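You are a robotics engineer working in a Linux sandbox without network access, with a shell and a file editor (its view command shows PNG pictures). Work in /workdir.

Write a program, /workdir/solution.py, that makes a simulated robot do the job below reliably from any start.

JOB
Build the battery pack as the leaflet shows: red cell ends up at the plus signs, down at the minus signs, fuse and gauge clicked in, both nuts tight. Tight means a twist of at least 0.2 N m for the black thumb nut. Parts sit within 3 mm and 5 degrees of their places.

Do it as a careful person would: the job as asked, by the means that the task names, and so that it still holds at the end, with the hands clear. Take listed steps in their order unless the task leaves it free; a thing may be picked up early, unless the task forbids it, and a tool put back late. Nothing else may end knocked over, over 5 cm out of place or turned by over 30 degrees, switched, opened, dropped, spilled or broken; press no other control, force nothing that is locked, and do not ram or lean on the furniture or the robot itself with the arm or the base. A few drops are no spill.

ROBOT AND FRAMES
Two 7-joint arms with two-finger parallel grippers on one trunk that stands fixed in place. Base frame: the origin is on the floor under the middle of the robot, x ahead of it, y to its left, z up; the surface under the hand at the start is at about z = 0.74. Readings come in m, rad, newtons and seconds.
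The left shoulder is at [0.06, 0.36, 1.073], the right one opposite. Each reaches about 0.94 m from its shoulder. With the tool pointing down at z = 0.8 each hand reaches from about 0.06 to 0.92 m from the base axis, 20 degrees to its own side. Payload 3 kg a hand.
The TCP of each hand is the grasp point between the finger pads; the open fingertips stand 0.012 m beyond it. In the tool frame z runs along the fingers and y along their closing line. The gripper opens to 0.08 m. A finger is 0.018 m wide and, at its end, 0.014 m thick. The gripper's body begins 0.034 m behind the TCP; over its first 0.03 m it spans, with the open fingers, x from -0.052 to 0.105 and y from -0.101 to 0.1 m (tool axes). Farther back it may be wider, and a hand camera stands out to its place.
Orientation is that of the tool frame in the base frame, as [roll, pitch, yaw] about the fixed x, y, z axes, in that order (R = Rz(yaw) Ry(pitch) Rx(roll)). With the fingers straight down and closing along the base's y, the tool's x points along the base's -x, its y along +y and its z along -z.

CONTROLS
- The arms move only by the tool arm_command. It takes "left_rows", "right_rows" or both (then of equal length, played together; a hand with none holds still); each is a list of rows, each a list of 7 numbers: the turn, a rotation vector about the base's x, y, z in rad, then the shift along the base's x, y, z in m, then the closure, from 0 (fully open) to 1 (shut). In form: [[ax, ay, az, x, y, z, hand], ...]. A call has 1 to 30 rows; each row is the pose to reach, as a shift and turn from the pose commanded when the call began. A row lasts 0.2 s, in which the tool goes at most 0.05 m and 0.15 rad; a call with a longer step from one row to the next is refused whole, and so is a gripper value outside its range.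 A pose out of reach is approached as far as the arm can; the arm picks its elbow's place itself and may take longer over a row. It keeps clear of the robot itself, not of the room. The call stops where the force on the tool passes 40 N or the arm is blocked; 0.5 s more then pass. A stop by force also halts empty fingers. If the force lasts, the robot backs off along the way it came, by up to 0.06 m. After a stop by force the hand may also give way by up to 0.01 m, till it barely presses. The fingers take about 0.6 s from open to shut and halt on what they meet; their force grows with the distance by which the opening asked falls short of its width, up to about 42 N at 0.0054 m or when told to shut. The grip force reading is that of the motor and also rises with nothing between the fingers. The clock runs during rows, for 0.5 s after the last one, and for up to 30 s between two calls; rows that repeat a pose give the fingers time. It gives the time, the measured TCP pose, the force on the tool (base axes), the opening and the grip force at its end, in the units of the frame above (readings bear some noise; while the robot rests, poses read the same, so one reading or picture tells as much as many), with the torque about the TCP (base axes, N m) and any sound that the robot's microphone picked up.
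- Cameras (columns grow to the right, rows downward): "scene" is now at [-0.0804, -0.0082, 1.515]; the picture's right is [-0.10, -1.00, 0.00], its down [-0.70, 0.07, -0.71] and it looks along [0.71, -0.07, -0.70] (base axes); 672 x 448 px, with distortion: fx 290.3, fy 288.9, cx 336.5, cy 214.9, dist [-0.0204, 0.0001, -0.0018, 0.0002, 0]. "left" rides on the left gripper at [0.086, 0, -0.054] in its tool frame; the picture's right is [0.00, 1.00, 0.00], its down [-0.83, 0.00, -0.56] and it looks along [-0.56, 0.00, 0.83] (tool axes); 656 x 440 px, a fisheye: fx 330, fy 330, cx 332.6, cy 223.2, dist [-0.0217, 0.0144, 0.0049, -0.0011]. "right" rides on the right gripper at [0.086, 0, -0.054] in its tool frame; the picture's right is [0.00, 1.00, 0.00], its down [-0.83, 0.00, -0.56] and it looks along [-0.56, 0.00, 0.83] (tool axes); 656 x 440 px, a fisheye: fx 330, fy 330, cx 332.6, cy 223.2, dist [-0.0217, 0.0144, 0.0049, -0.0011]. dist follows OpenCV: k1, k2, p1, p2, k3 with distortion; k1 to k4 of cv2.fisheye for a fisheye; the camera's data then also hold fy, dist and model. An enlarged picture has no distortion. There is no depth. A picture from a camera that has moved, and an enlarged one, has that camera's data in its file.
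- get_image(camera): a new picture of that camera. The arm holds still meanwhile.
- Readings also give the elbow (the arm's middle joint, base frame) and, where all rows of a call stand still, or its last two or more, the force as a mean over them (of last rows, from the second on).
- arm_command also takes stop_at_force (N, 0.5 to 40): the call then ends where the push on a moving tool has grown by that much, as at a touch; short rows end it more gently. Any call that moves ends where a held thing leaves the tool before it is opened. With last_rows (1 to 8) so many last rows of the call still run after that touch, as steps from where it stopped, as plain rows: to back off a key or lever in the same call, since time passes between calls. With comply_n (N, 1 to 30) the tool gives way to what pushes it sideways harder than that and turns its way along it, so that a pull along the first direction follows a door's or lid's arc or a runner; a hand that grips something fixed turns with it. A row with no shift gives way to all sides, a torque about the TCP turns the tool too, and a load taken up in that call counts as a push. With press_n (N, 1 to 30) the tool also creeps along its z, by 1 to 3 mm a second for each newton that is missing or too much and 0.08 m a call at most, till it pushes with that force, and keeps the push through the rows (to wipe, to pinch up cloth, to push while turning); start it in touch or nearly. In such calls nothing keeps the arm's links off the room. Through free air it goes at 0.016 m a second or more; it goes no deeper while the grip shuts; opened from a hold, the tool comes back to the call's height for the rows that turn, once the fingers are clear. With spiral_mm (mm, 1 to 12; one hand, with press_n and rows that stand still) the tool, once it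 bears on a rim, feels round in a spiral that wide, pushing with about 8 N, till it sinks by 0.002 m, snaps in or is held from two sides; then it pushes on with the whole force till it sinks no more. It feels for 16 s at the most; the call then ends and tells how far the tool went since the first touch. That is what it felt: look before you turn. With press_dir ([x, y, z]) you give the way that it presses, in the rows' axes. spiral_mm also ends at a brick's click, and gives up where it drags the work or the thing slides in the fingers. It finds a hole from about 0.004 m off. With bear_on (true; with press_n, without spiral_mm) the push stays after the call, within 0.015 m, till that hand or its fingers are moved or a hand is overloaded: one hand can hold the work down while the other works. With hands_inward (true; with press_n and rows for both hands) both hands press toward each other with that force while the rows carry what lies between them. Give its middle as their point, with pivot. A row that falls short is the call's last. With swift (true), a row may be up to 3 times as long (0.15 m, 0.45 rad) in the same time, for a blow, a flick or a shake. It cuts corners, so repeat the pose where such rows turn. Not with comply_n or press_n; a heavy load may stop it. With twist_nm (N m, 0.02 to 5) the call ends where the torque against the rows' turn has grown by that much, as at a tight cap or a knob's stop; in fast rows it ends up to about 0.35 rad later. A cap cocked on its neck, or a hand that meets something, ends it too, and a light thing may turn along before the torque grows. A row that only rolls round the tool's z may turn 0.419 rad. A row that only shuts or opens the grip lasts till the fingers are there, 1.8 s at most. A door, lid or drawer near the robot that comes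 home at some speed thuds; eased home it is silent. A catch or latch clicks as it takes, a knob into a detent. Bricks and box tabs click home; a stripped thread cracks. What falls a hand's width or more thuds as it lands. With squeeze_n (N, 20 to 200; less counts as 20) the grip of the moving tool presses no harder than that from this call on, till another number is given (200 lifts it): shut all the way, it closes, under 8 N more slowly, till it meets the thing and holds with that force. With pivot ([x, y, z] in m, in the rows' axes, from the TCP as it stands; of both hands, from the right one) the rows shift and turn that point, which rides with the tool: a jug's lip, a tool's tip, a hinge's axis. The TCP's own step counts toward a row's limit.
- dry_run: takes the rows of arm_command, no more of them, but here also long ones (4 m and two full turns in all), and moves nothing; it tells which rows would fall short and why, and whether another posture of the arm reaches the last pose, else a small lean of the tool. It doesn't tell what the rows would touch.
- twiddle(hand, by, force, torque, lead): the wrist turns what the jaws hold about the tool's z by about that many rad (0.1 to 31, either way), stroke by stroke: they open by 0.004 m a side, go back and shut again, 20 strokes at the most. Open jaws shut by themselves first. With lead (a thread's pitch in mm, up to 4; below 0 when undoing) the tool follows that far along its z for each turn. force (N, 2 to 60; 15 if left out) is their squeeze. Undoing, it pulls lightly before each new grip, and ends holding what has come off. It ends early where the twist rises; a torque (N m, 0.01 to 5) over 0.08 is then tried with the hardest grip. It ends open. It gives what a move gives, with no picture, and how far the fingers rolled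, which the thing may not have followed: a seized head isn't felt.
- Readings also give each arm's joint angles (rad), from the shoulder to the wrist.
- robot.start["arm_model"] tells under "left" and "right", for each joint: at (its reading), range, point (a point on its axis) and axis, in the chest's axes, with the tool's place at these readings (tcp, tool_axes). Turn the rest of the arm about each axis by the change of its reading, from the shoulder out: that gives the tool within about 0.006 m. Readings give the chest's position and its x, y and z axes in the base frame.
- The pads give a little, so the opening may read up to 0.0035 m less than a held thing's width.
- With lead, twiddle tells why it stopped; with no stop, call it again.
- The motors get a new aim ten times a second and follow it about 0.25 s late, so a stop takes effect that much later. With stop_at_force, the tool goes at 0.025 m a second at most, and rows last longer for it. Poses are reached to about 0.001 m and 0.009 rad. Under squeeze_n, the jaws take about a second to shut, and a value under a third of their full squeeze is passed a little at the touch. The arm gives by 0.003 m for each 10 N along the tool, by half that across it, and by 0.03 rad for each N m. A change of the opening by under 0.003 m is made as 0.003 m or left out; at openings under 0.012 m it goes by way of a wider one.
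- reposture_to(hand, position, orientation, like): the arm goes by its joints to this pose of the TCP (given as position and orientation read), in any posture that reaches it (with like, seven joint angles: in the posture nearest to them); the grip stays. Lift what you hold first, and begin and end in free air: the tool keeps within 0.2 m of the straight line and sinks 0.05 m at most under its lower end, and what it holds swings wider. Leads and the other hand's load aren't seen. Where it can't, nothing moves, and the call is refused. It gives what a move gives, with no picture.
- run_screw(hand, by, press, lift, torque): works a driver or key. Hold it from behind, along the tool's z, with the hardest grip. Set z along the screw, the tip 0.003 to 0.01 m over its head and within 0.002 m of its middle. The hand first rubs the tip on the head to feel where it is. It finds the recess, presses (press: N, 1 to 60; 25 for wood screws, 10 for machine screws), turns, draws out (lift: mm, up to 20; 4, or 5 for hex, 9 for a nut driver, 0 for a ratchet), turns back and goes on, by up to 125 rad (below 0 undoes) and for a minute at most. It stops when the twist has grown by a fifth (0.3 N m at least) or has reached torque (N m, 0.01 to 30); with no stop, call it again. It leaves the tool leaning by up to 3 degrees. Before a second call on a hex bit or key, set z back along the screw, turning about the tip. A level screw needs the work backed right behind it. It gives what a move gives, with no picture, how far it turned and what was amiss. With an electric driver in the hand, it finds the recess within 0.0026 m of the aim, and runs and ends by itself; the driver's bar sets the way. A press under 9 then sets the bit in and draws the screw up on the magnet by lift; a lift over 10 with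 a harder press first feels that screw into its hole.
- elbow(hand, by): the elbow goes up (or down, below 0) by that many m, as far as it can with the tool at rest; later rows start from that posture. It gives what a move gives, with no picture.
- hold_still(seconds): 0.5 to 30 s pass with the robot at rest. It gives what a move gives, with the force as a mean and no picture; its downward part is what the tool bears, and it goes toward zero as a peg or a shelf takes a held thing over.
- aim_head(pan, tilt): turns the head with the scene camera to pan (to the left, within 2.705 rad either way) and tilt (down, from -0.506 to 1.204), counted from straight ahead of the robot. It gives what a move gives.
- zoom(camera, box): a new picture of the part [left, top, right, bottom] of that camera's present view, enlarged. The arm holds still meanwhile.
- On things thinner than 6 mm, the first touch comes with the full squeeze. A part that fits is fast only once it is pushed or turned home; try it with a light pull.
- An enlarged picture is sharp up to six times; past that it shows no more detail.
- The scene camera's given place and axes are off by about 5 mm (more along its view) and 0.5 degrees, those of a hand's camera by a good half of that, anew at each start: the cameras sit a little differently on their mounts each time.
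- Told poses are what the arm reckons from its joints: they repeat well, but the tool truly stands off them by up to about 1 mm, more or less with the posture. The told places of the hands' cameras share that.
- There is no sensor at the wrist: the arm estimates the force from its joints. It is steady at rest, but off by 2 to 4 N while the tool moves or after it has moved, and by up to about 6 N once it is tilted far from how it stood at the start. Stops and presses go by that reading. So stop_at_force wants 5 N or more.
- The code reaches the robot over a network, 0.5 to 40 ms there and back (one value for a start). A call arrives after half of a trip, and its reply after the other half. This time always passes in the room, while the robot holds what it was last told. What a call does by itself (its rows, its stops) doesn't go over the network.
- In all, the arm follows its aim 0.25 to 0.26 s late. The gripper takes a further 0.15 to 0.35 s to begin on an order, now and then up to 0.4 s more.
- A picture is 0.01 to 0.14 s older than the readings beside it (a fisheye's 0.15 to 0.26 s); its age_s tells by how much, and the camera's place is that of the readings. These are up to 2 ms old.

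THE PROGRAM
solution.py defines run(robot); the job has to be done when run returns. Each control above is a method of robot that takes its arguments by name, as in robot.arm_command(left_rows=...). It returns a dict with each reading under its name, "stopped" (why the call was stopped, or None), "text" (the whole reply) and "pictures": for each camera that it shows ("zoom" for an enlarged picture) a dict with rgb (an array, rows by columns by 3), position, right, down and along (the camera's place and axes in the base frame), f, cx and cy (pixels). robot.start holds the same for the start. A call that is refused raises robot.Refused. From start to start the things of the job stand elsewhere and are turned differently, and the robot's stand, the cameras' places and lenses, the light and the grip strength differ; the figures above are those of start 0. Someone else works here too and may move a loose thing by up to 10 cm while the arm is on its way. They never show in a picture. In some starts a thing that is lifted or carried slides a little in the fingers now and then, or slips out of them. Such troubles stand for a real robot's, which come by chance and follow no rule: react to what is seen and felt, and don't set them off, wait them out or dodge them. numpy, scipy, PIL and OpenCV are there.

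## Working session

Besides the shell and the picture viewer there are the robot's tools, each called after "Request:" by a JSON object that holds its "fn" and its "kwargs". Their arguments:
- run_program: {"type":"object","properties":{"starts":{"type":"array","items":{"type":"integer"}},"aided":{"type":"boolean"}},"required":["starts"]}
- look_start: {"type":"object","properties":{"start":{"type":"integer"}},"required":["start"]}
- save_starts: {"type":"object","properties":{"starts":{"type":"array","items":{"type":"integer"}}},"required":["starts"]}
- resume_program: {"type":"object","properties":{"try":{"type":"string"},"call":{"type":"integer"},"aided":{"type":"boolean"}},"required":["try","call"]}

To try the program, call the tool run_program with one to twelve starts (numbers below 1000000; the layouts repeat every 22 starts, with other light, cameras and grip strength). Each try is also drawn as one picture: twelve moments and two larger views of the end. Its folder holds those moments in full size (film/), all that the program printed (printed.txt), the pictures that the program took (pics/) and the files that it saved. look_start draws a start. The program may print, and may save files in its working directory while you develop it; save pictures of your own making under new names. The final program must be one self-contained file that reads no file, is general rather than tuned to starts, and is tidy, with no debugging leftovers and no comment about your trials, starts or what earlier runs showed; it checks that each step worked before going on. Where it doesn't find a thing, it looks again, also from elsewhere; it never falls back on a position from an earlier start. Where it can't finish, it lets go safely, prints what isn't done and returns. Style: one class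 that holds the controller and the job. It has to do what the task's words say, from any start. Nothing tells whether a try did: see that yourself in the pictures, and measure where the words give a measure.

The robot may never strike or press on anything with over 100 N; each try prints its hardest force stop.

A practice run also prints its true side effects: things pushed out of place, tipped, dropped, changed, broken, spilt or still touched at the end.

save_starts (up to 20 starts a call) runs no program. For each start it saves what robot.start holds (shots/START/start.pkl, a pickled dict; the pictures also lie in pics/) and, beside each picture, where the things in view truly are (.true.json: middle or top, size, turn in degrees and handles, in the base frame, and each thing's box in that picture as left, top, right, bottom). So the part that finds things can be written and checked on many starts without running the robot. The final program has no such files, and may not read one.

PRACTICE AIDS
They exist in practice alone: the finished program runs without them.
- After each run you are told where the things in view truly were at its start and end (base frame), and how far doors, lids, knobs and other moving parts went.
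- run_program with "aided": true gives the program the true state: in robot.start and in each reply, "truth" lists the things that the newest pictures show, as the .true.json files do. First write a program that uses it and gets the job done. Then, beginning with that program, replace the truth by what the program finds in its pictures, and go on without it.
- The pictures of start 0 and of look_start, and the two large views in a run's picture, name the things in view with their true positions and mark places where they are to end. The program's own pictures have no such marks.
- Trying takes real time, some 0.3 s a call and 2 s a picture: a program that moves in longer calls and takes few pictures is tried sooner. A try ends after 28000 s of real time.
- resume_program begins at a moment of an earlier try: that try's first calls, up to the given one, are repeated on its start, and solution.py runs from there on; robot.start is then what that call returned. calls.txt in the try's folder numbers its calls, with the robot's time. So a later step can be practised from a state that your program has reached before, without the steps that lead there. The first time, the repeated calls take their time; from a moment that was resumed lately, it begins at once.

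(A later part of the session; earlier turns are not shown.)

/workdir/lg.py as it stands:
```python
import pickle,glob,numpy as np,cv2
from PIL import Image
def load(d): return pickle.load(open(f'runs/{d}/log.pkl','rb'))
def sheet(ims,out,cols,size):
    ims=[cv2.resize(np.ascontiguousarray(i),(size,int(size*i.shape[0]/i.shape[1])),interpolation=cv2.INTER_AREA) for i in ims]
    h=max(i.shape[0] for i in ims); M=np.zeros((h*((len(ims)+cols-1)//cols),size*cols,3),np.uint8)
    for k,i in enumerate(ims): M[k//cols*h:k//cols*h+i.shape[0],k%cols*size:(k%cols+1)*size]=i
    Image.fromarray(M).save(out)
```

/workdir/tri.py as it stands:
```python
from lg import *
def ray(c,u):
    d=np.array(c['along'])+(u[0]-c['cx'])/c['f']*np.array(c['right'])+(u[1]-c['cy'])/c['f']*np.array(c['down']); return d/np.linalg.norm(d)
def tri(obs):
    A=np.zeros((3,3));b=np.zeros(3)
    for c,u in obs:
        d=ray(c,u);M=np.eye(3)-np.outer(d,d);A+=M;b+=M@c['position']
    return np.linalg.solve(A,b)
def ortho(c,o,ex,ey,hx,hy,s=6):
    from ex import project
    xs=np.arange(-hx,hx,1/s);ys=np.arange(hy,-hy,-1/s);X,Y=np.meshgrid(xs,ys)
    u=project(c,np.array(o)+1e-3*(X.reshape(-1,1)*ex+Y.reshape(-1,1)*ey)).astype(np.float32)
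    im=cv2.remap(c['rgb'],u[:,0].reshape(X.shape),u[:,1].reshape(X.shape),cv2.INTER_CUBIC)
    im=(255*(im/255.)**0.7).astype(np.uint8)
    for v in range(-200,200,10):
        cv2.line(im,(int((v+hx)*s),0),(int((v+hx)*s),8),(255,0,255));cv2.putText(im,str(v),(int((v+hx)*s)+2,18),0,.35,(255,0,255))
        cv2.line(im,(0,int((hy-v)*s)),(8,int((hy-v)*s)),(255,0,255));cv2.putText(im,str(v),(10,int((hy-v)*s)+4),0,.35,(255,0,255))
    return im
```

View /workdir/v/a.png

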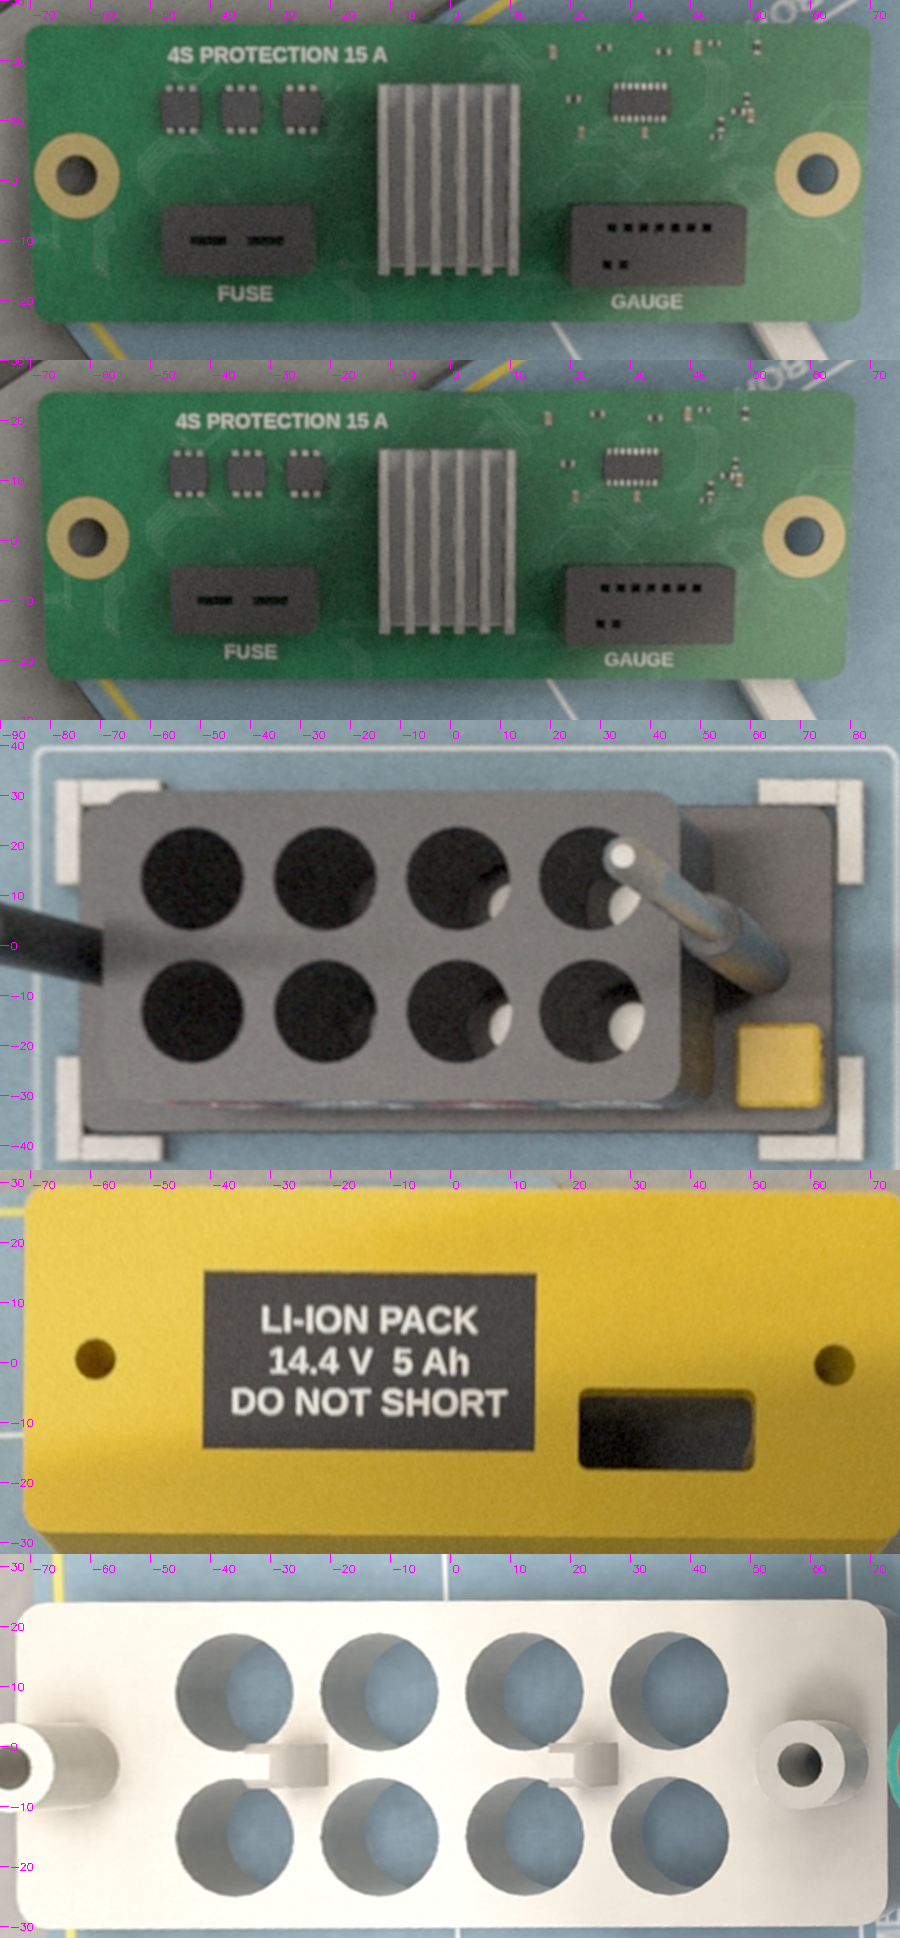

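```bash
mkdir -p /workdir/src; cd /workdir; cat > src/a_head.py <<'EOF'
"""Builds the battery pack of the leaflet with two arms, guided by shape models of its parts."""

import time

import cv2
import numpy as np
from scipy import ndimage
from scipy.spatial import ConvexHull
from scipy.spatial.transform import Rotation

MM = 1e-3
DEG = np.pi / 180
X, Y, Z = np.eye(3)
DOWN = np.diag([-1.0, 1.0, -1.0])

# An edge is sought where one of these mixes of log(R, G, B) falls from its inside to its outside.
ANY, DARK, LIGHT, GREEN, YELLOW, WARM, BLUE, TEAL, RED = range(9)
MIXES = np.array([[0, 0, 0], [-.33, -.33, -.33], [.33, .33, .33], [-.6, 1, -.4], [.5, .5, -1],
                  [1, 0, -1], [-1, 0, 1], [-1, 1, 0], [1, -1, 0]], np.float32)


def turn(vector):
    return Rotation.from_rotvec(vector).as_matrix()


def turn_of(matrix):
    return Rotation.from_matrix(matrix[:3, :3]).as_rotvec()


def pose(position=(0, 0, 0), axes=np.eye(3)):
    result = np.eye(4)
    result[:3, :3], result[:3, 3] = axes, position
    return result


def inverse(frame):
    return pose(-frame[:3, :3].T @ frame[:3, 3], frame[:3, :3].T)


def carry(frame, points):
    return points @ frame[:3, :3].T + frame[:3, 3]


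def shifted(frame, shift):
    return pose(frame[:3, 3] + shift, frame[:3, :3])


def nudged(frame, change):
    """The frame shifted by change[:3] and turned about its origin by change[3:]."""
    return pose(frame[:3, 3] + change[:3], turn(change[3:]) @ frame[:3, :3])


def unit(vectors):
    return vectors / (np.linalg.norm(vectors, axis=-1, keepdims=True) + 1e-12)


def oblong(length, width, z, at=(0, 0), radius=0.0):
    """A level rectangle with round corners, counterclockwise, in mm."""
    points = []
    for quarter, corner in enumerate([(1, 1), (-1, 1), (-1, -1), (1, -1)]):
        middle = np.add(at, np.multiply(corner, (length / 2 - radius, width / 2 - radius)))
        for angle in (quarter + np.linspace(0, 1, 4 if radius else 1)) * np.pi / 2:
            points.append([*(middle + radius * np.array([np.cos(angle), np.sin(angle)])), z])
    return np.array(points)


def circle(diameter, z, at=(0, 0), sides=32):
    angle = np.arange(sides) * 2 * np.pi / sides
    return np.stack([at[0] + diameter / 2 * np.cos(angle), at[1] + diameter / 2 * np.sin(angle),
                     np.full(sides, z)], 1)


def block(length, width, low, high, at=(0, 0), radius=0.0, bevel=0.0):
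    inner = (length - 2 * bevel, width - 2 * bevel)
    rings = [oblong(*inner, z, at, radius) for z in (low, high)]
    if bevel:
        rings += [oblong(*size, z, at) for z in (low + bevel, high - bevel)
                  for size in ((length, inner[1]), (inner[0], width))]
    return np.vstack(rings)


def rod(diameter, low, high, at=(0, 0), sides=32):
    return np.vstack([circle(diameter, z, at, sides) for z in (low, high)])


def upright(loop, y):
    """A level loop stood up on the wall at y, facing away from the origin."""
    stood = np.stack([loop[:, 0], np.full(len(loop), y), loop[:, 1]], 1)
    return stood if y < 0 else stood[::-1]


def shape(solids, marks=(), spacing=2.0):
    """A part's model from convex solids (corners, outline mix, crease mix) and flat marks (loop, mix)."""
    planes, corners, lines = [], [], []
    for points, rim, crease in solids:
        hull = ConvexHull(points)
        planes.append(np.unique(hull.equations.round(6), axis=0) * [1, 1, 1, MM])
        corners.append(points[hull.vertices] * MM)
        for face, neighbours in enumerate(hull.neighbors):
            for skipped, other in enumerate(neighbours):
                one, two = hull.equations[face, :3], hull.equations[other, :3]
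                if other > face and one @ two < 0.9999 and rim is not None:
                    start, end = points[np.delete(hull.simplices[face], skipped)]
                    sharp = crease is not None and one @ two < 0.5
                    lines.append((start, end, one, two, one + two, rim, crease if sharp else -1))
    for loop, mix in marks:
        following = np.roll(loop, -1, axis=0)
        normal = unit(np.cross(loop, following).sum(0))
        lines += [(start, end, normal, normal, np.cross(end - start, normal), -1, mix)
                  for start, end in zip(loop, following)]
    samples = []
    for start, end, *rest in lines:
        length = np.linalg.norm(end - start)
        count = max(1, round(length / spacing))
        samples += [((start + (end - start) * (k + 0.5) / count) * MM, (end - start) / length, *rest,
                     length / count / spacing) for k in range(count)]
    names = ("point", "tangent", "face1", "face2", "out", "rim", "crease", "weight")
    model = {name: np.array(column) for name, column in zip(names, zip(*samples))}
    return dict(model, planes=planes, corners=corners)


EOF
cat > src/v_vision.py <<'EOF'
    # ------------------------------------------------------------ fitting models to pictures

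    @staticmethod
    def pixels(view, points):
        local = carry(inverse(view["pose"]), points)
        return local[..., :2] / np.maximum(local[..., 2:], 1e-3) * view["f"] + view["centre"]

    @staticmethod
    def crossings(planes, eye, points):
        """Where the rays from the eye (0) through the points (1) enter and leave a convex solid."""
        slope = (points - eye) @ planes[:, :3].T
        reach = -(planes[:, :3] @ eye + planes[:, 3] + 0.06 * MM) / np.where(abs(slope) < 1e-12, 1e-12, slope)
        return (np.where(slope <= -1e-12, reach, -np.inf).max(1),
                np.where(slope > -1e-12, reach, np.inf).min(1))

    def outline(self, model, place, view, others=()):
        """The model's edge samples that the view shows, with their pixels, normals and colour mixes."""
        eye = carry(inverse(place), view["pose"][:3, 3])
        sight = unit(eye - model["point"])
        one, two = (sight * model["face1"]).sum(1), (sight * model["face2"]).sum(1)
        on_rim = (one * two <= 0) & (model["rim"] >= 0)
        mix = np.where(on_rim, model["rim"], np.where(np.minimum(one, two) > 0.2, model["crease"], -1))
        index = np.flatnonzero(mix >= 0)
        points, mix, shown = model["point"][index], mix[index], np.ones(len(index), bool)
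        for planes in model["planes"]:
            enter, leave = self.crossings(planes, eye, points)
            shown &= (enter >= leave) | (enter >= 1) | (leave <= 0)
            mix[(enter < leave) & (enter >= 1) & on_rim[index]] = ANY
        world = carry(place, points)
        for other, where in others:
            back = inverse(where)
            for planes in other["planes"]:
                enter, leave = self.crossings(planes, carry(back, view["pose"][:3, 3]), carry(back, world))
                shown &= (enter >= leave) | (enter >= 0.99) | (leave <= 0)
        pixel = self.pixels(view, world)
        along = self.pixels(view, carry(place, points + MM * model["tangent"][index])) - pixel
        outward = self.pixels(view, carry(place, points + 0.1 * MM * unit(model["out"][index]))) - pixel
        normal = unit(along[:, ::-1] * [1, -1])
        normal *= np.sign((normal * outward).sum(1))[:, None]
        scale = view["f"] / np.linalg.norm(eye)
        shown &= ((pixel > 3) & (pixel < np.array(view["log"].shape[1::-1]) - 4)).all(1)
        weight = model["weight"][index] * np.minimum(1, np.linalg.norm(along, axis=1) / (scale * MM))
        return dict(point=points[shown], pixel=pixel[shown], normal=normal[shown], mix=mix[shown],
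                    weight=weight[shown], scale=scale, index=index[shown])

    @staticmethod
    def seek_edges(view, line, reach):
        """Adds to each sample the three best edges within reach pixels along its normal."""
        steps = np.arange(-int(reach) - 3, int(reach) + 4)
        along = line["normal"][:, ::-1] * [1, -1]
        profile = 0
        for aside in (-1.5, 0, 1.5):
            at = ((line["pixel"] + aside * along)[:, None] + steps[:, None] * line["normal"][:, None])
            at = at.astype(np.float32)
            profile = profile + cv2.remap(view["log"], at[..., 0], at[..., 1], cv2.INTER_LINEAR,
                                          borderMode=cv2.BORDER_REPLICATE) / 3
        fall = -ndimage.gaussian_filter1d(profile, 1.0, axis=1, order=1, mode="nearest")
        plain = np.linalg.norm(ndimage.gaussian_filter1d(np.exp(profile), 1.0, axis=1, order=1, mode="nearest"),
                               axis=2)
        strength = np.where((line["mix"] == ANY)[:, None], 0.6 * np.linalg.norm(fall, axis=2),
                            np.einsum("nsc,nc->ns", fall, MIXES[line["mix"]]))
        peak = np.zeros_like(strength)
        peak[:, 2:-2] = np.where((strength >= ndimage.maximum_filter1d(strength, 3, axis=1))
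                                 & (strength > 0.02), strength, 0)[:, 2:-2]
        rows = np.arange(len(peak))[:, None]
        best = np.argsort(-peak, axis=1)[:, :3]
        value = peak[rows, best]
        best = np.clip(best, 2, len(steps) - 3)
        best += np.argmax([plain[rows, best + k] for k in (-1, 0, 1)], axis=0) - 1
        before, here, after = (plain[rows, best + k] for k in (-1, 0, 1))
        offset = np.clip(0.5 * (after - before) / np.maximum(2 * here - before - after, 1e-6), -1, 1)
        line["found"] = np.where(value > 0.25 * value[:, :1], steps[best] + offset, np.inf)
        line["trust"] = np.minimum(1, value / 0.06)

    def adjust(self, scene, spread, reaches, start=None):
        """Finds the numbers for which the (model, place, view, others) of scene(numbers) match their pictures.

        spread tells how far each number may be from zero, reaches how far edges are sought in each round.
        Returns the numbers and the share of the expected edges that was found."""
        numbers = np.zeros(len(spread)) if start is None else np.array(start, float)
        share = 0.0
        for reach in reaches:
            lines = [self.outline(*sight) for sight in scene(numbers)]
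            used = [k for k, line in enumerate(lines) if len(line["point"]) > 3]
            if not used:
                return numbers, 0.0
            for k, sight in enumerate(scene(numbers)):
                if k in used:
                    self.seek_edges(sight[2], lines[k], max(2.5, reach * lines[k]["scale"]))
            found, trust, weight = (np.concatenate([lines[k][name] for k in used])
                                    for name in ("found", "trust", "weight"))
            scale = np.concatenate([np.full(len(lines[k]["point"]), lines[k]["scale"]) for k in used])

            def offsets(values):
                sights = scene(values)
                return np.concatenate([((self.pixels(sights[k][2], carry(sights[k][1], lines[k]["point"]))
                                         - lines[k]["pixel"]) * lines[k]["normal"]).sum(1) for k in used])

            origin = numbers
            slopes = np.stack([offsets(origin + 1e-5 * axis) / 1e-5 for axis in np.eye(len(spread))], 1)
            rows = np.arange(len(found))
            for tightness in (1.2, 1.0, 0.8, 0.6, 0.5):
                limit = np.maximum(1.6, tightness * reach * scale)
                misses = np.clip(found - (slopes @ (numbers - origin))[:, None], -1e3, 1e3)
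                votes = trust * np.maximum(0, 1 - (misses / limit[:, None]) ** 2) ** 2
                choice = votes.argmax(1)
                miss, vote = misses[rows, choice], votes[rows, choice]
                weighted = slopes.T * (vote * weight / (0.6 * limit) ** 2)
                numbers = numbers + np.linalg.solve(weighted @ slopes + np.diag(1 / np.square(spread)),
                                                    weighted @ miss - numbers / np.square(spread))
            share = (vote * weight).sum() / weight.sum()
        return numbers, share

    def fit(self, model, place, views, others=(), spread=(8 * MM, 8 * MM, 2 * MM, 3 * DEG, 3 * DEG, 10 * DEG),
            reach=3 * MM):
        """Refines a part's place from pictures; returns it with the share of its edges that was found."""
        reaches = [r for r in np.array([6, 4, 3, 2, 1.4, 1, 0.6, 0.4, 0.3]) * MM if r <= reach]
        change, share = self.adjust(lambda values: [(model, nudged(place, values), view, others) for view in views],
                                    spread, reaches)
        return nudged(place, change), share

EOF
cat > dims.py <<'EOF'
import sys,importlib
exec(open('src/a_head.py').read()+'class J:\n'+open('src/v_vision.py').read())
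from lg import load,sheet
np.set_printoptions(precision=2,suppress=True,linewidth=170)
j=J()
def mkview(z):
    A=np.array([z['right'],z['down'],z['along']]).T;u,_,v=np.linalg.svd(A)
    return dict(pose=pose(z['position'],u@v),f=z['f'],centre=np.array([z['cx'],z['cy']])+OFF,rgb=z['rgb'],log=np.log(z['rgb'].astype(np.float32)+12))
OFF=0.0
def overlay(view,items,s=1,crop=True):
    im=cv2.resize((255*(view['rgb']/255.)**.7).astype(np.uint8),None,fx=s,fy=s,interpolation=cv2.INTER_CUBIC);U=[]
    for m,p,*o in items:
        l=j.outline(m,p,view,*o)
        if len(l['point'])==0: continue
        j.seek_edges(view,l,2.5);U.append(l['pixel'])
        for u,f in zip(l['pixel'],l['found']):
            cv2.circle(im,tuple(np.round(((u+.5)*s-.5)*16).astype(int)),16,(0,255,0) if abs(f).min()<1.2 else (255,0,255),-1,cv2.LINE_AA,4)
    if crop and U:
        U=np.vstack(U)*s;c=(U.min(0)+U.max(0))/2;h=(U.max(0)-U.min(0)).max()/2+15
        im=cv2.getRectSubPix(im,(int(2*h),int(2*h)),tuple(map(float,c)))
    return im
def fitdims(build,p0,free,place,views,sig=(1e-3,3e-3),rounds=(3,2,1.2,.8,.5,.4,.3,.3,.3),others=()):
    p=dict(p0);m=build(p);pl=[]
    for v in views:
        pl.append(j.fit(m,place,[v],others,spread=(4*MM,4*MM,2*MM,2*DEG,2*DEG,4*DEG),reach=4*MM)[0])
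    for reach in rounds:
        m=build(p);Jr=[];R=[];W=[]
        ms=[]
        for k in free:
            q=dict(p);q[k]+=1e-3;mm=build(q)
            from scipy.spatial import cKDTree
            key=lambda a:np.hstack([a['point'],a['out']*1e-3,a['face1']*1e-4+a['face2']*1e-4])
            d,i=cKDTree(key(mm)).query(key(m));dp=mm['point'][i]-m['point'];dp[np.linalg.norm(dp,axis=1)>2e-5]=0
            ms.append(dp/1e-3)
        n=len(free)+6*len(views)
        for a,v in enumerate(views):
            l=j.outline(m,pl[a],v,others);j.seek_edges(v,l,max(2.5,reach*MM*l['scale']))
            off=lambda P,T:((j.pixels(v,carry(T,P))-l['pixel'])*l['normal']).sum(1)
            Jv=np.zeros((len(l['point']),n))
            for k,dp in enumerate(ms): Jv[:,k]=off(l['point']+dp[l['index']]*.01,pl[a])/.01
            for k in range(6): Jv[:,len(free)+6*a+k]=off(l['point'],nudged(pl[a],np.eye(6)[k]*1e-5))/1e-5
            lim=max(1.6,reach*MM*l['scale']);f=np.clip(l['found'],-1e3,1e3);vt=l['trust']*np.maximum(0,1-(f/lim)**2)**2;c=vt.argmax(1);r=np.arange(len(c))
            Jr.append(Jv);R.append(f[r,c]);W.append(vt[r,c]*l['weight']/(.4*lim)**2)
        Jr=np.vstack(Jr);R=np.concatenate(R);W=np.concatenate(W)
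        A=(Jr.T*W)@Jr;b=(Jr.T*W)@R
        A[:len(free),:len(free)]+=np.eye(len(free))/1.0**2
        # views agree on the orientation and, loosely, the place
        for a in range(len(views)):
            mean=np.mean([np.r_[q[:3,3],turn_of(q@inverse(pl[0]))] for q in pl],0)
            e=np.r_[pl[a][:3,3],turn_of(pl[a]@inverse(pl[0]))]-mean;w=1/np.repeat(sig,3)**2
            s=slice(len(free)+6*a,len(free)+6*a+6);A[s,s]+=np.diag(w);b[s]-=w*e
        x=np.linalg.solve(A,b)
        for k,name in enumerate(free): p[name]+=x[k]
        pl=[nudged(q,x[len(free)+6*a:][:6]) for a,q in enumerate(pl)]
    sd=np.sqrt(np.diag(np.linalg.inv(A)))
    print(' '.join(f'{k}={p[k]:.2f}({sd[i]:.2f})' for i,k in enumerate(free)))
    print('   place',np.mean([q[:3,3] for q in pl],0)*1e3,'sd',np.std([q[:3,3] for q in pl],0)*1e3,'rms',np.sqrt((W*R*R).sum()/W.sum()).round(2))
    m=build(p)
    return [overlay(v,[(m,q,others)]) for v,q in zip(views,pl)]
EOF
cat > d1.py <<'EOF'
exec(open('dims.py').read())
L=[z for z in load('003_start0') if z['tag']]
V=lambda *t:[mkview(z) for z in L if z['tag'] in t]
CELLS=[(x,y) for x in(-36,-12,12,36) for y in(-12,12)]
def holder(p):
    s=[(block(p['pl'],p['pw'],0,p['ph'],radius=4),DARK,None),(block(p['bl'],p['bw'],p['ph'],37,radius=p['br']),DARK,ANY),(block(p['yl'],p['yw'],p['ph'],p['yh'],(p['yx'],p['yy']),bevel=1),YELLOW,None)]
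    for x in(-p['px'],p['px']):
        s+=[(rod(p['sd'],p['ph'],p['sh'],(x,0)),DARK,ANY),(np.vstack([rod(p['rd'],p['sh'],p['rh'],(x,0)),circle(p['td'],p['th'],(x,0))]),ANY,None)]
    m=[(circle(p['hd'],37,c),DARK) for c in CELLS]+[(circle(p['td'],p['th'],(x,0)),LIGHT) for x in(-p['px'],p['px'])]
    m+=[(upright(oblong(p['gl'],p['gh'],0,(x*p['gp'],p['gz']),2),-p['bw']/2),RED if x in(-1.5,.5) else LIGHT) for x in(-1.5,-.5,.5,1.5)]
    return shape(s,m)
p=dict(pl=150.1,pw=64.1,ph=5.1,bl=104.1,bw=54.1,br=5,yl=16,yw=16,yh=14,yx=66,yy=-20,px=62,sd=12,sh=57,rd=6,rh=114.2,td=3.6,th=116,hd=18.8,gl=18.1,gh=16.1,gp=24,gz=24)
ims=fitdims(holder,p,list(p),pose([.7775,0,.748],turn(-90*DEG*Z)),V('holder','holes'))
out=[ims[0],ims[2],ims[4],ims[7]]
def frame(p):
    s=[(block(p['l'],p['w'],0,p['h'],radius=p['r']),WARM,LIGHT)]
    for x in(-62,62): s.append((rod(p['bd'],p['h'],21,(x,0)),WARM,ANY))
    for x in(-24,24): s.append((np.vstack([block(p['pw'],p['pw'],p['h'],p['ph'],(x,0)),oblong(p['tw'],p['tw'],p['th'],(x,0))]),WARM,None))
    return shape(s,[(circle(p['hd'],p['h'],c),DARK) for c in CELLS]+[(circle(p['od'],21,(x,0)),DARK) for x in(-62,62)])
p=dict(l=144,w=54,h=9,r=4,bd=14,pw=7,ph=18,tw=3,th=20.5,hd=19.4,od=7)
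out+=fitdims(frame,p,list(p),pose([.836,.2185,.748],turn(178*DEG*Z)),V('frame'))[:2]
def link(p):
    return shape([(block(43,43,0,p['h'],radius=p['r']),WARM,None),(block(p['bl'],p['bl'],p['h'],p['bh'],radius=p['br']),ANY,ANY)],[(oblong(p['hl'],p['hl'],p['bh']),DARK)],1.5)
p=dict(h=1.5,r=5,bl=18,bh=9.5,br=2,hl=7.6)
out+=fitdims(link,p,list(p),pose([.704,-.049,.748],turn(2*DEG*Z)),V('link'))[:2]
def hood(p):
    return shape([(block(p['l'],p['w'],0,p['h'],radius=p['r']),YELLOW,ANY)],[(circle(p['d'],p['h'],(x,0)),DARK) for x in(-62,62)]+[(oblong(p['al'],p['aw'],p['h'],(p['ax'],p['ay'])),DARK),(oblong(p['wl'],p['ww'],p['h'],(p['wx'],p['wy']),1.5),DARK)])
p=dict(l=148,w=58,h=32,r=4,d=6.8,al=56,aw=30,ax=-16,ay=0,wl=29,ww=14,wx=34,wy=-11)
out+=fitdims(hood,p,list(p),pose([.853,-.364,.748],turn(-92*DEG*Z)),V('hood'))[:2]
def board(p):
    t=p['t']
    s=[(block(p['l'],p['w'],0,t,radius=p['r']),GREEN,None),(block(p['sl'],p['sw'],t,p['sh'],(0,0)),ANY,None),(block(p['fl'],p['fw'],t,p['fh'],(p['fx'],p['fy']),radius=1),DARK,ANY),(block(p['gl'],p['gw'],t,p['gh'],(p['gx'],p['gy']),radius=1),DARK,ANY)]
    m=[(circle(p['d'],t,(x,0)),BLUE) for x in(-62,62)]+[(circle(p['D'],t,(x,0)),WARM) for x in(-62,62)]
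    m+=[(oblong(p['ol'],p['ow'],p['fh'],(p['fx']+k*p['op'],p['fy'])),DARK) for k in(-1,1)]
    m+=[(oblong(p['q'],p['q'],p['gh'],(p['gx']+k*2.54,p['gy']+p['qy'])),DARK) for k in range(-3,4)]+[(oblong(p['q'],p['q'],p['gh'],(p['gx']+k*2.54,p['gy']-p['qy'])),DARK) for k in(-3,-2)]
    return shape(s,m)
p=dict(l=140,w=50,t=2,r=3,sl=23,sw=30,sh=15,fl=25,fw=11,fh=9,fx=-34,fy=-11,gl=28,gw=13,gh=9,gx=34,gy=-11,d=6.8,D=14,ol=5.8,ow=1.3,op=4.6,q=1.3,qy=3)
B=np.array([[ 0.5421,0.8362,0.0831],[-0.8023,0.5444,-0.2449],[-0.2501,0.0661,0.966 ]]).T
B=turn(58*DEG*Z); B=turn(np.cross(Z,[-.13,0,1]))@B
out+=fitdims(board,p,[k for k in p if k!='t'],pose([.607,-.3175,.7515],B),V('board'))[:2]
sheet(out,'v/a.png',4,480)
EOF
python3 d1.py
```

```text
pl=151.86(0.05) pw=66.72(0.03) ph=4.87(0.02) bl=104.00(0.02) bw=56.07(0.02) br=4.80(0.04) yl=15.93(0.06) yw=15.62(0.06) yh=14.49(0.08) yx=65.98(0.03) yy=-19.99(0.03) px=61.96(0.01) sd=10.85(0.02) sh=58.22(0.03) rd=5.81(0.01) rh=113.91(0.10) td=3.00(0.05) th=116.02(0.06) hd=18.97(0.01) gl=17.14(0.02) gh=17.36(0.02) gp=24.00(0.01) gz=22.83(0.01)
   place [776.59  -0.49 748.51] sd [1.37 1.63 1.05] rms 0.33
l=144.02(0.07) w=54.02(0.04) h=9.99(0.03) r=4.68(0.11) bd=14.00(0.04) pw=7.07(0.04) ph=17.50(0.14) tw=4.02(0.58) th=20.14(0.38) hd=19.62(0.02) od=6.98(0.05)
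   place [835.41 218.33 748.19] sd [1.06 0.53 0.3 ] rms 0.14
h=1.54(0.07) r=5.86(0.06) bl=18.04(0.03) bh=9.55(0.05) br=2.07(0.07) hl=7.68(0.04)
   place [703.7  -47.87 747.51] sd [1.55 1.22 1.09] rms 0.3
l=148.00(0.09) w=57.93(0.05) h=31.93(0.07) r=4.07(0.07) d=6.83(0.05) al=55.78(0.06) aw=29.71(0.04) ax=-16.01(0.03) ay=0.09(0.02) wl=29.61(0.07) ww=13.67(0.05) wx=34.01(0.05) wy=-10.90(0.03)
   place [ 853.57 -363.38  746.75] sd [1.81 0.77 0.54] rms 0.16
l=139.72(0.06) w=49.89(0.03) r=2.84(0.13) sl=22.00(0.05) sw=30.01(0.06) sh=14.53(0.08) fl=24.13(0.07) fw=11.23(0.05) fh=10.65(0.06) fx=-34.11(0.04) fy=-9.89(0.03) gl=28.02(0.07) gw=13.09(0.05) gh=10.76(0.05) gx=33.96(0.03) gy=-10.90(0.03) d=6.89(0.06) D=14.22(0.04) ol=5.87(0.14) ow=1.46(0.07) op=4.63(0.07) q=1.42(0.05) qy=3.01(0.04)
   place [ 608.08 -317.04  750.17] sd [1.98 0.89 0.28] rms 0.32
```

View /workdir/v/a.png

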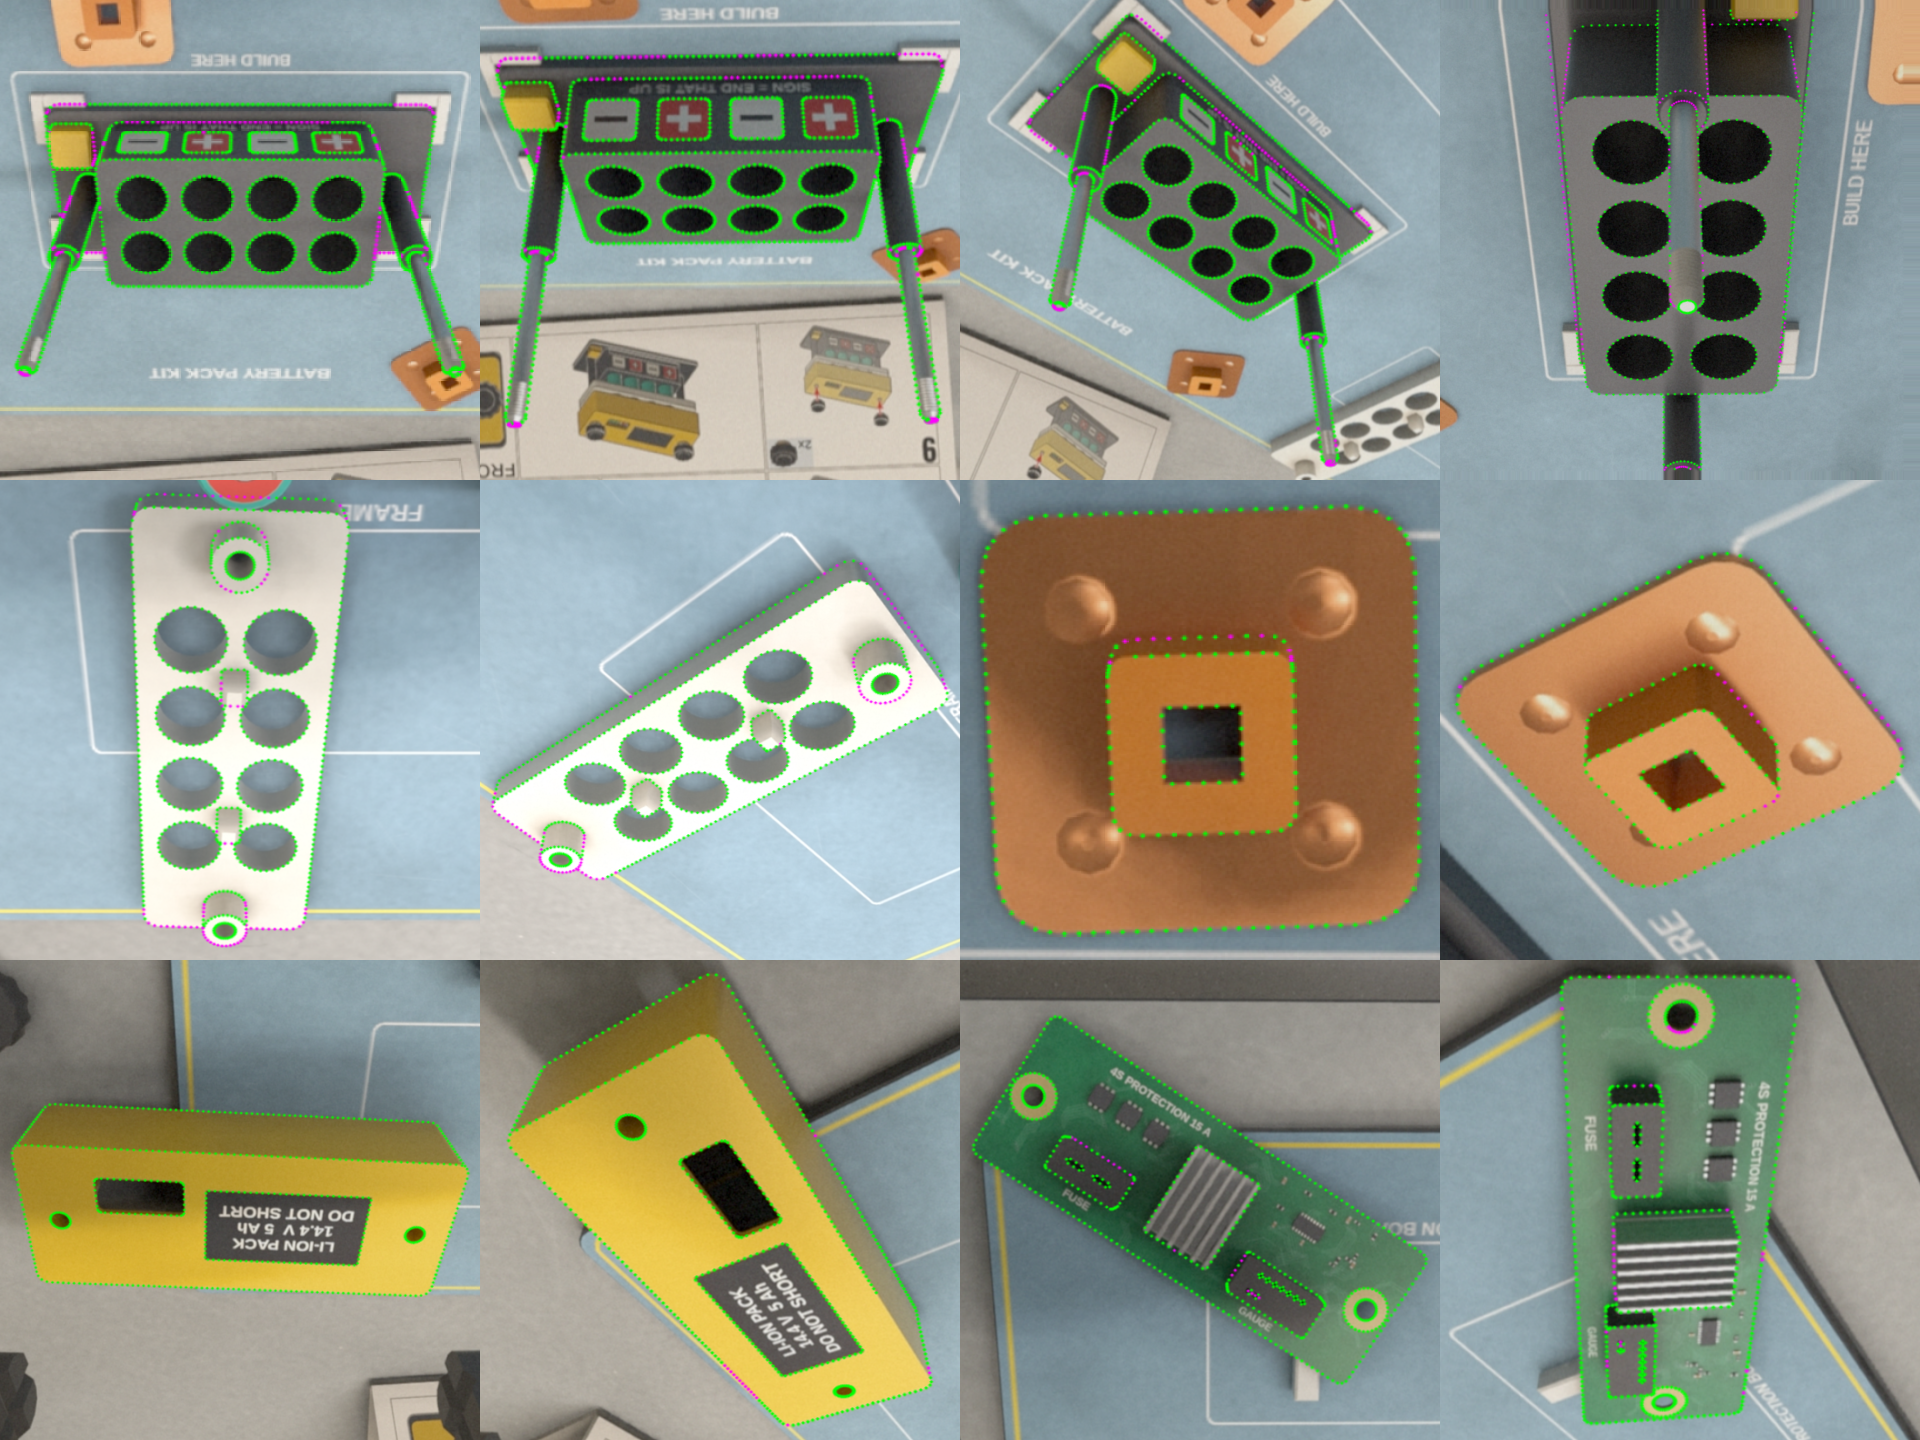

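```bash
cd /workdir; cat > d2.py <<'EOF'
exec(open('dims.py').read())
L=[z for z in load('003_start0') if z['tag']]
V=lambda *t:[mkview(z) for z in L if z['tag'] in t]
def fuse(p):
    s=[(block(p['l'],p['w'],0,p['h'],bevel=p['b']),BLUE,None),(block(19,p['W'],p['h']-p['b'],p['H'],bevel=p['b']),BLUE,None)]
    s+=[(block(p['bl'],p['bw'],-p['bh'],0,(k*p['bp'],0)),WARM,None) for k in(-1,1)]
    return shape(s,[],.8)
p=dict(l=18,w=4.4,h=10,b=.4,W=5.2,H=12.3,bl=5.2,bw=.7,bh=6.5,bp=4.6)
def lying(c,yaw,o): 
    R=turn(yaw*DEG*Z)@turn(90*DEG*X); return pose(np.array(c)-R@[0,0,o*MM],R)
from tri import tri
c=tri([(z,u) for z,u in zip([z for z in L if z['tag']=='fuse'],[(322,322),(308,338),(290,300)])]);print(c)
out=fitdims(fuse,p,list(p),lying(c-[0,0,.001],-122,3),V('fuse'),sig=(2e-3,3e-3))
def gauge(p):
    s=[(block(28,p['w'],0,p['h'],bevel=p['b']),DARK,None)]
    s+=[(block(p['q'],p['q'],-p['ph'],0,(k*p['pp'],p['py'])),WARM,None) for k in range(-3,4)]+[(block(p['q'],p['q'],-p['ph'],0,(k*p['pp'],-p['py'])),WARM,None) for k in(-3,-2)]
    return shape(s,[(oblong(p['ll'],p['lw'],p['h']+.2,(k*p['lp'],0)),[RED,WARM,GREEN,GREEN,GREEN][k+2]) for k in range(-2,3)],1.2)
p=dict(w=13,h=13,b=1,q=.8,ph=7,pp=2.54,py=3,ll=4,lw=8,lp=5)
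c=tri([(z,u) for z,u in zip([z for z in L if z['tag']=='gauge'],[(285,345),(280,320),(295,335)])]);print(c)
out+=fitdims(gauge,p,list(p),lying(c,9,6.5),V('gauge'),sig=(2e-3,3e-3))
def cell(p):
    s=[(np.vstack([rod(p['d'],p['b'],p['h']-p['b']),rod(p['d']-2*p['b'],0,p['h'])]),TEAL,None)]
    return shape(s,[(circle(p['rd'],p['h']),RED),(circle(p['nd'],65),TEAL)])
p=dict(d=18.3,b=.6,h=64.3,rd=15,nd=7)
out+=fitdims(cell,p,list(p),pose([.627,.104,.748]),V('cell'),sig=(1e-3,1e-3))
def nut(p):
    return shape([(np.vstack([rod(p['d']-2*p['b'],p['k'],17),rod(p['d'],p['k']+p['b'],17-p['b'])]),DARK,None),(rod(p['hd'],0,p['k']),DARK,None)],[],1.5)
p=dict(d=25,b=.5,k=6,hd=16)
out+=fitdims(nut,p,list(p),pose([.766,-.281,.748]),V('nut'),sig=(1e-3,1e-3))
sheet(out,'v/a.png',4,400)
EOF
python3 d2.py
```

```text
[ 0.7  -0.2   0.75]
l=18.20(0.07) w=4.41(0.15) h=10.11(0.07) b=0.50(0.06) W=5.78(0.14) H=12.45(0.05) bl=5.33(0.05) bw=0.08(0.08) bh=6.98(0.04) bp=4.62(0.02)
   place [ 707.86 -202.57  749.16] sd [2.48 1.18 0.95] rms 0.52
[ 0.71 -0.43  0.74]
w=14.47(0.11) h=12.85(0.04) b=1.47(0.06) q=0.82(0.01) ph=6.88(0.05) pp=2.54(0.01) py=3.54(0.04) ll=3.85(0.05) lw=8.08(0.11) lp=4.92(0.02)
   place [ 705.66 -426.15  745.31] sd [1.24 0.9  3.15] rms 0.7
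d=18.24(0.03) b=0.58(0.04) h=64.76(0.04) rd=15.16(0.04) nd=7.59(0.05)
   place [626.71 103.91 749.05] sd [0.77 0.85 0.38] rms 0.33
d=25.90(0.09) b=1.79(0.29) k=4.52(0.58) hd=16.74(0.49)
   place [ 766.4  -280.82  747.04] sd [1.57 0.58 0.55] rms 0.9
```

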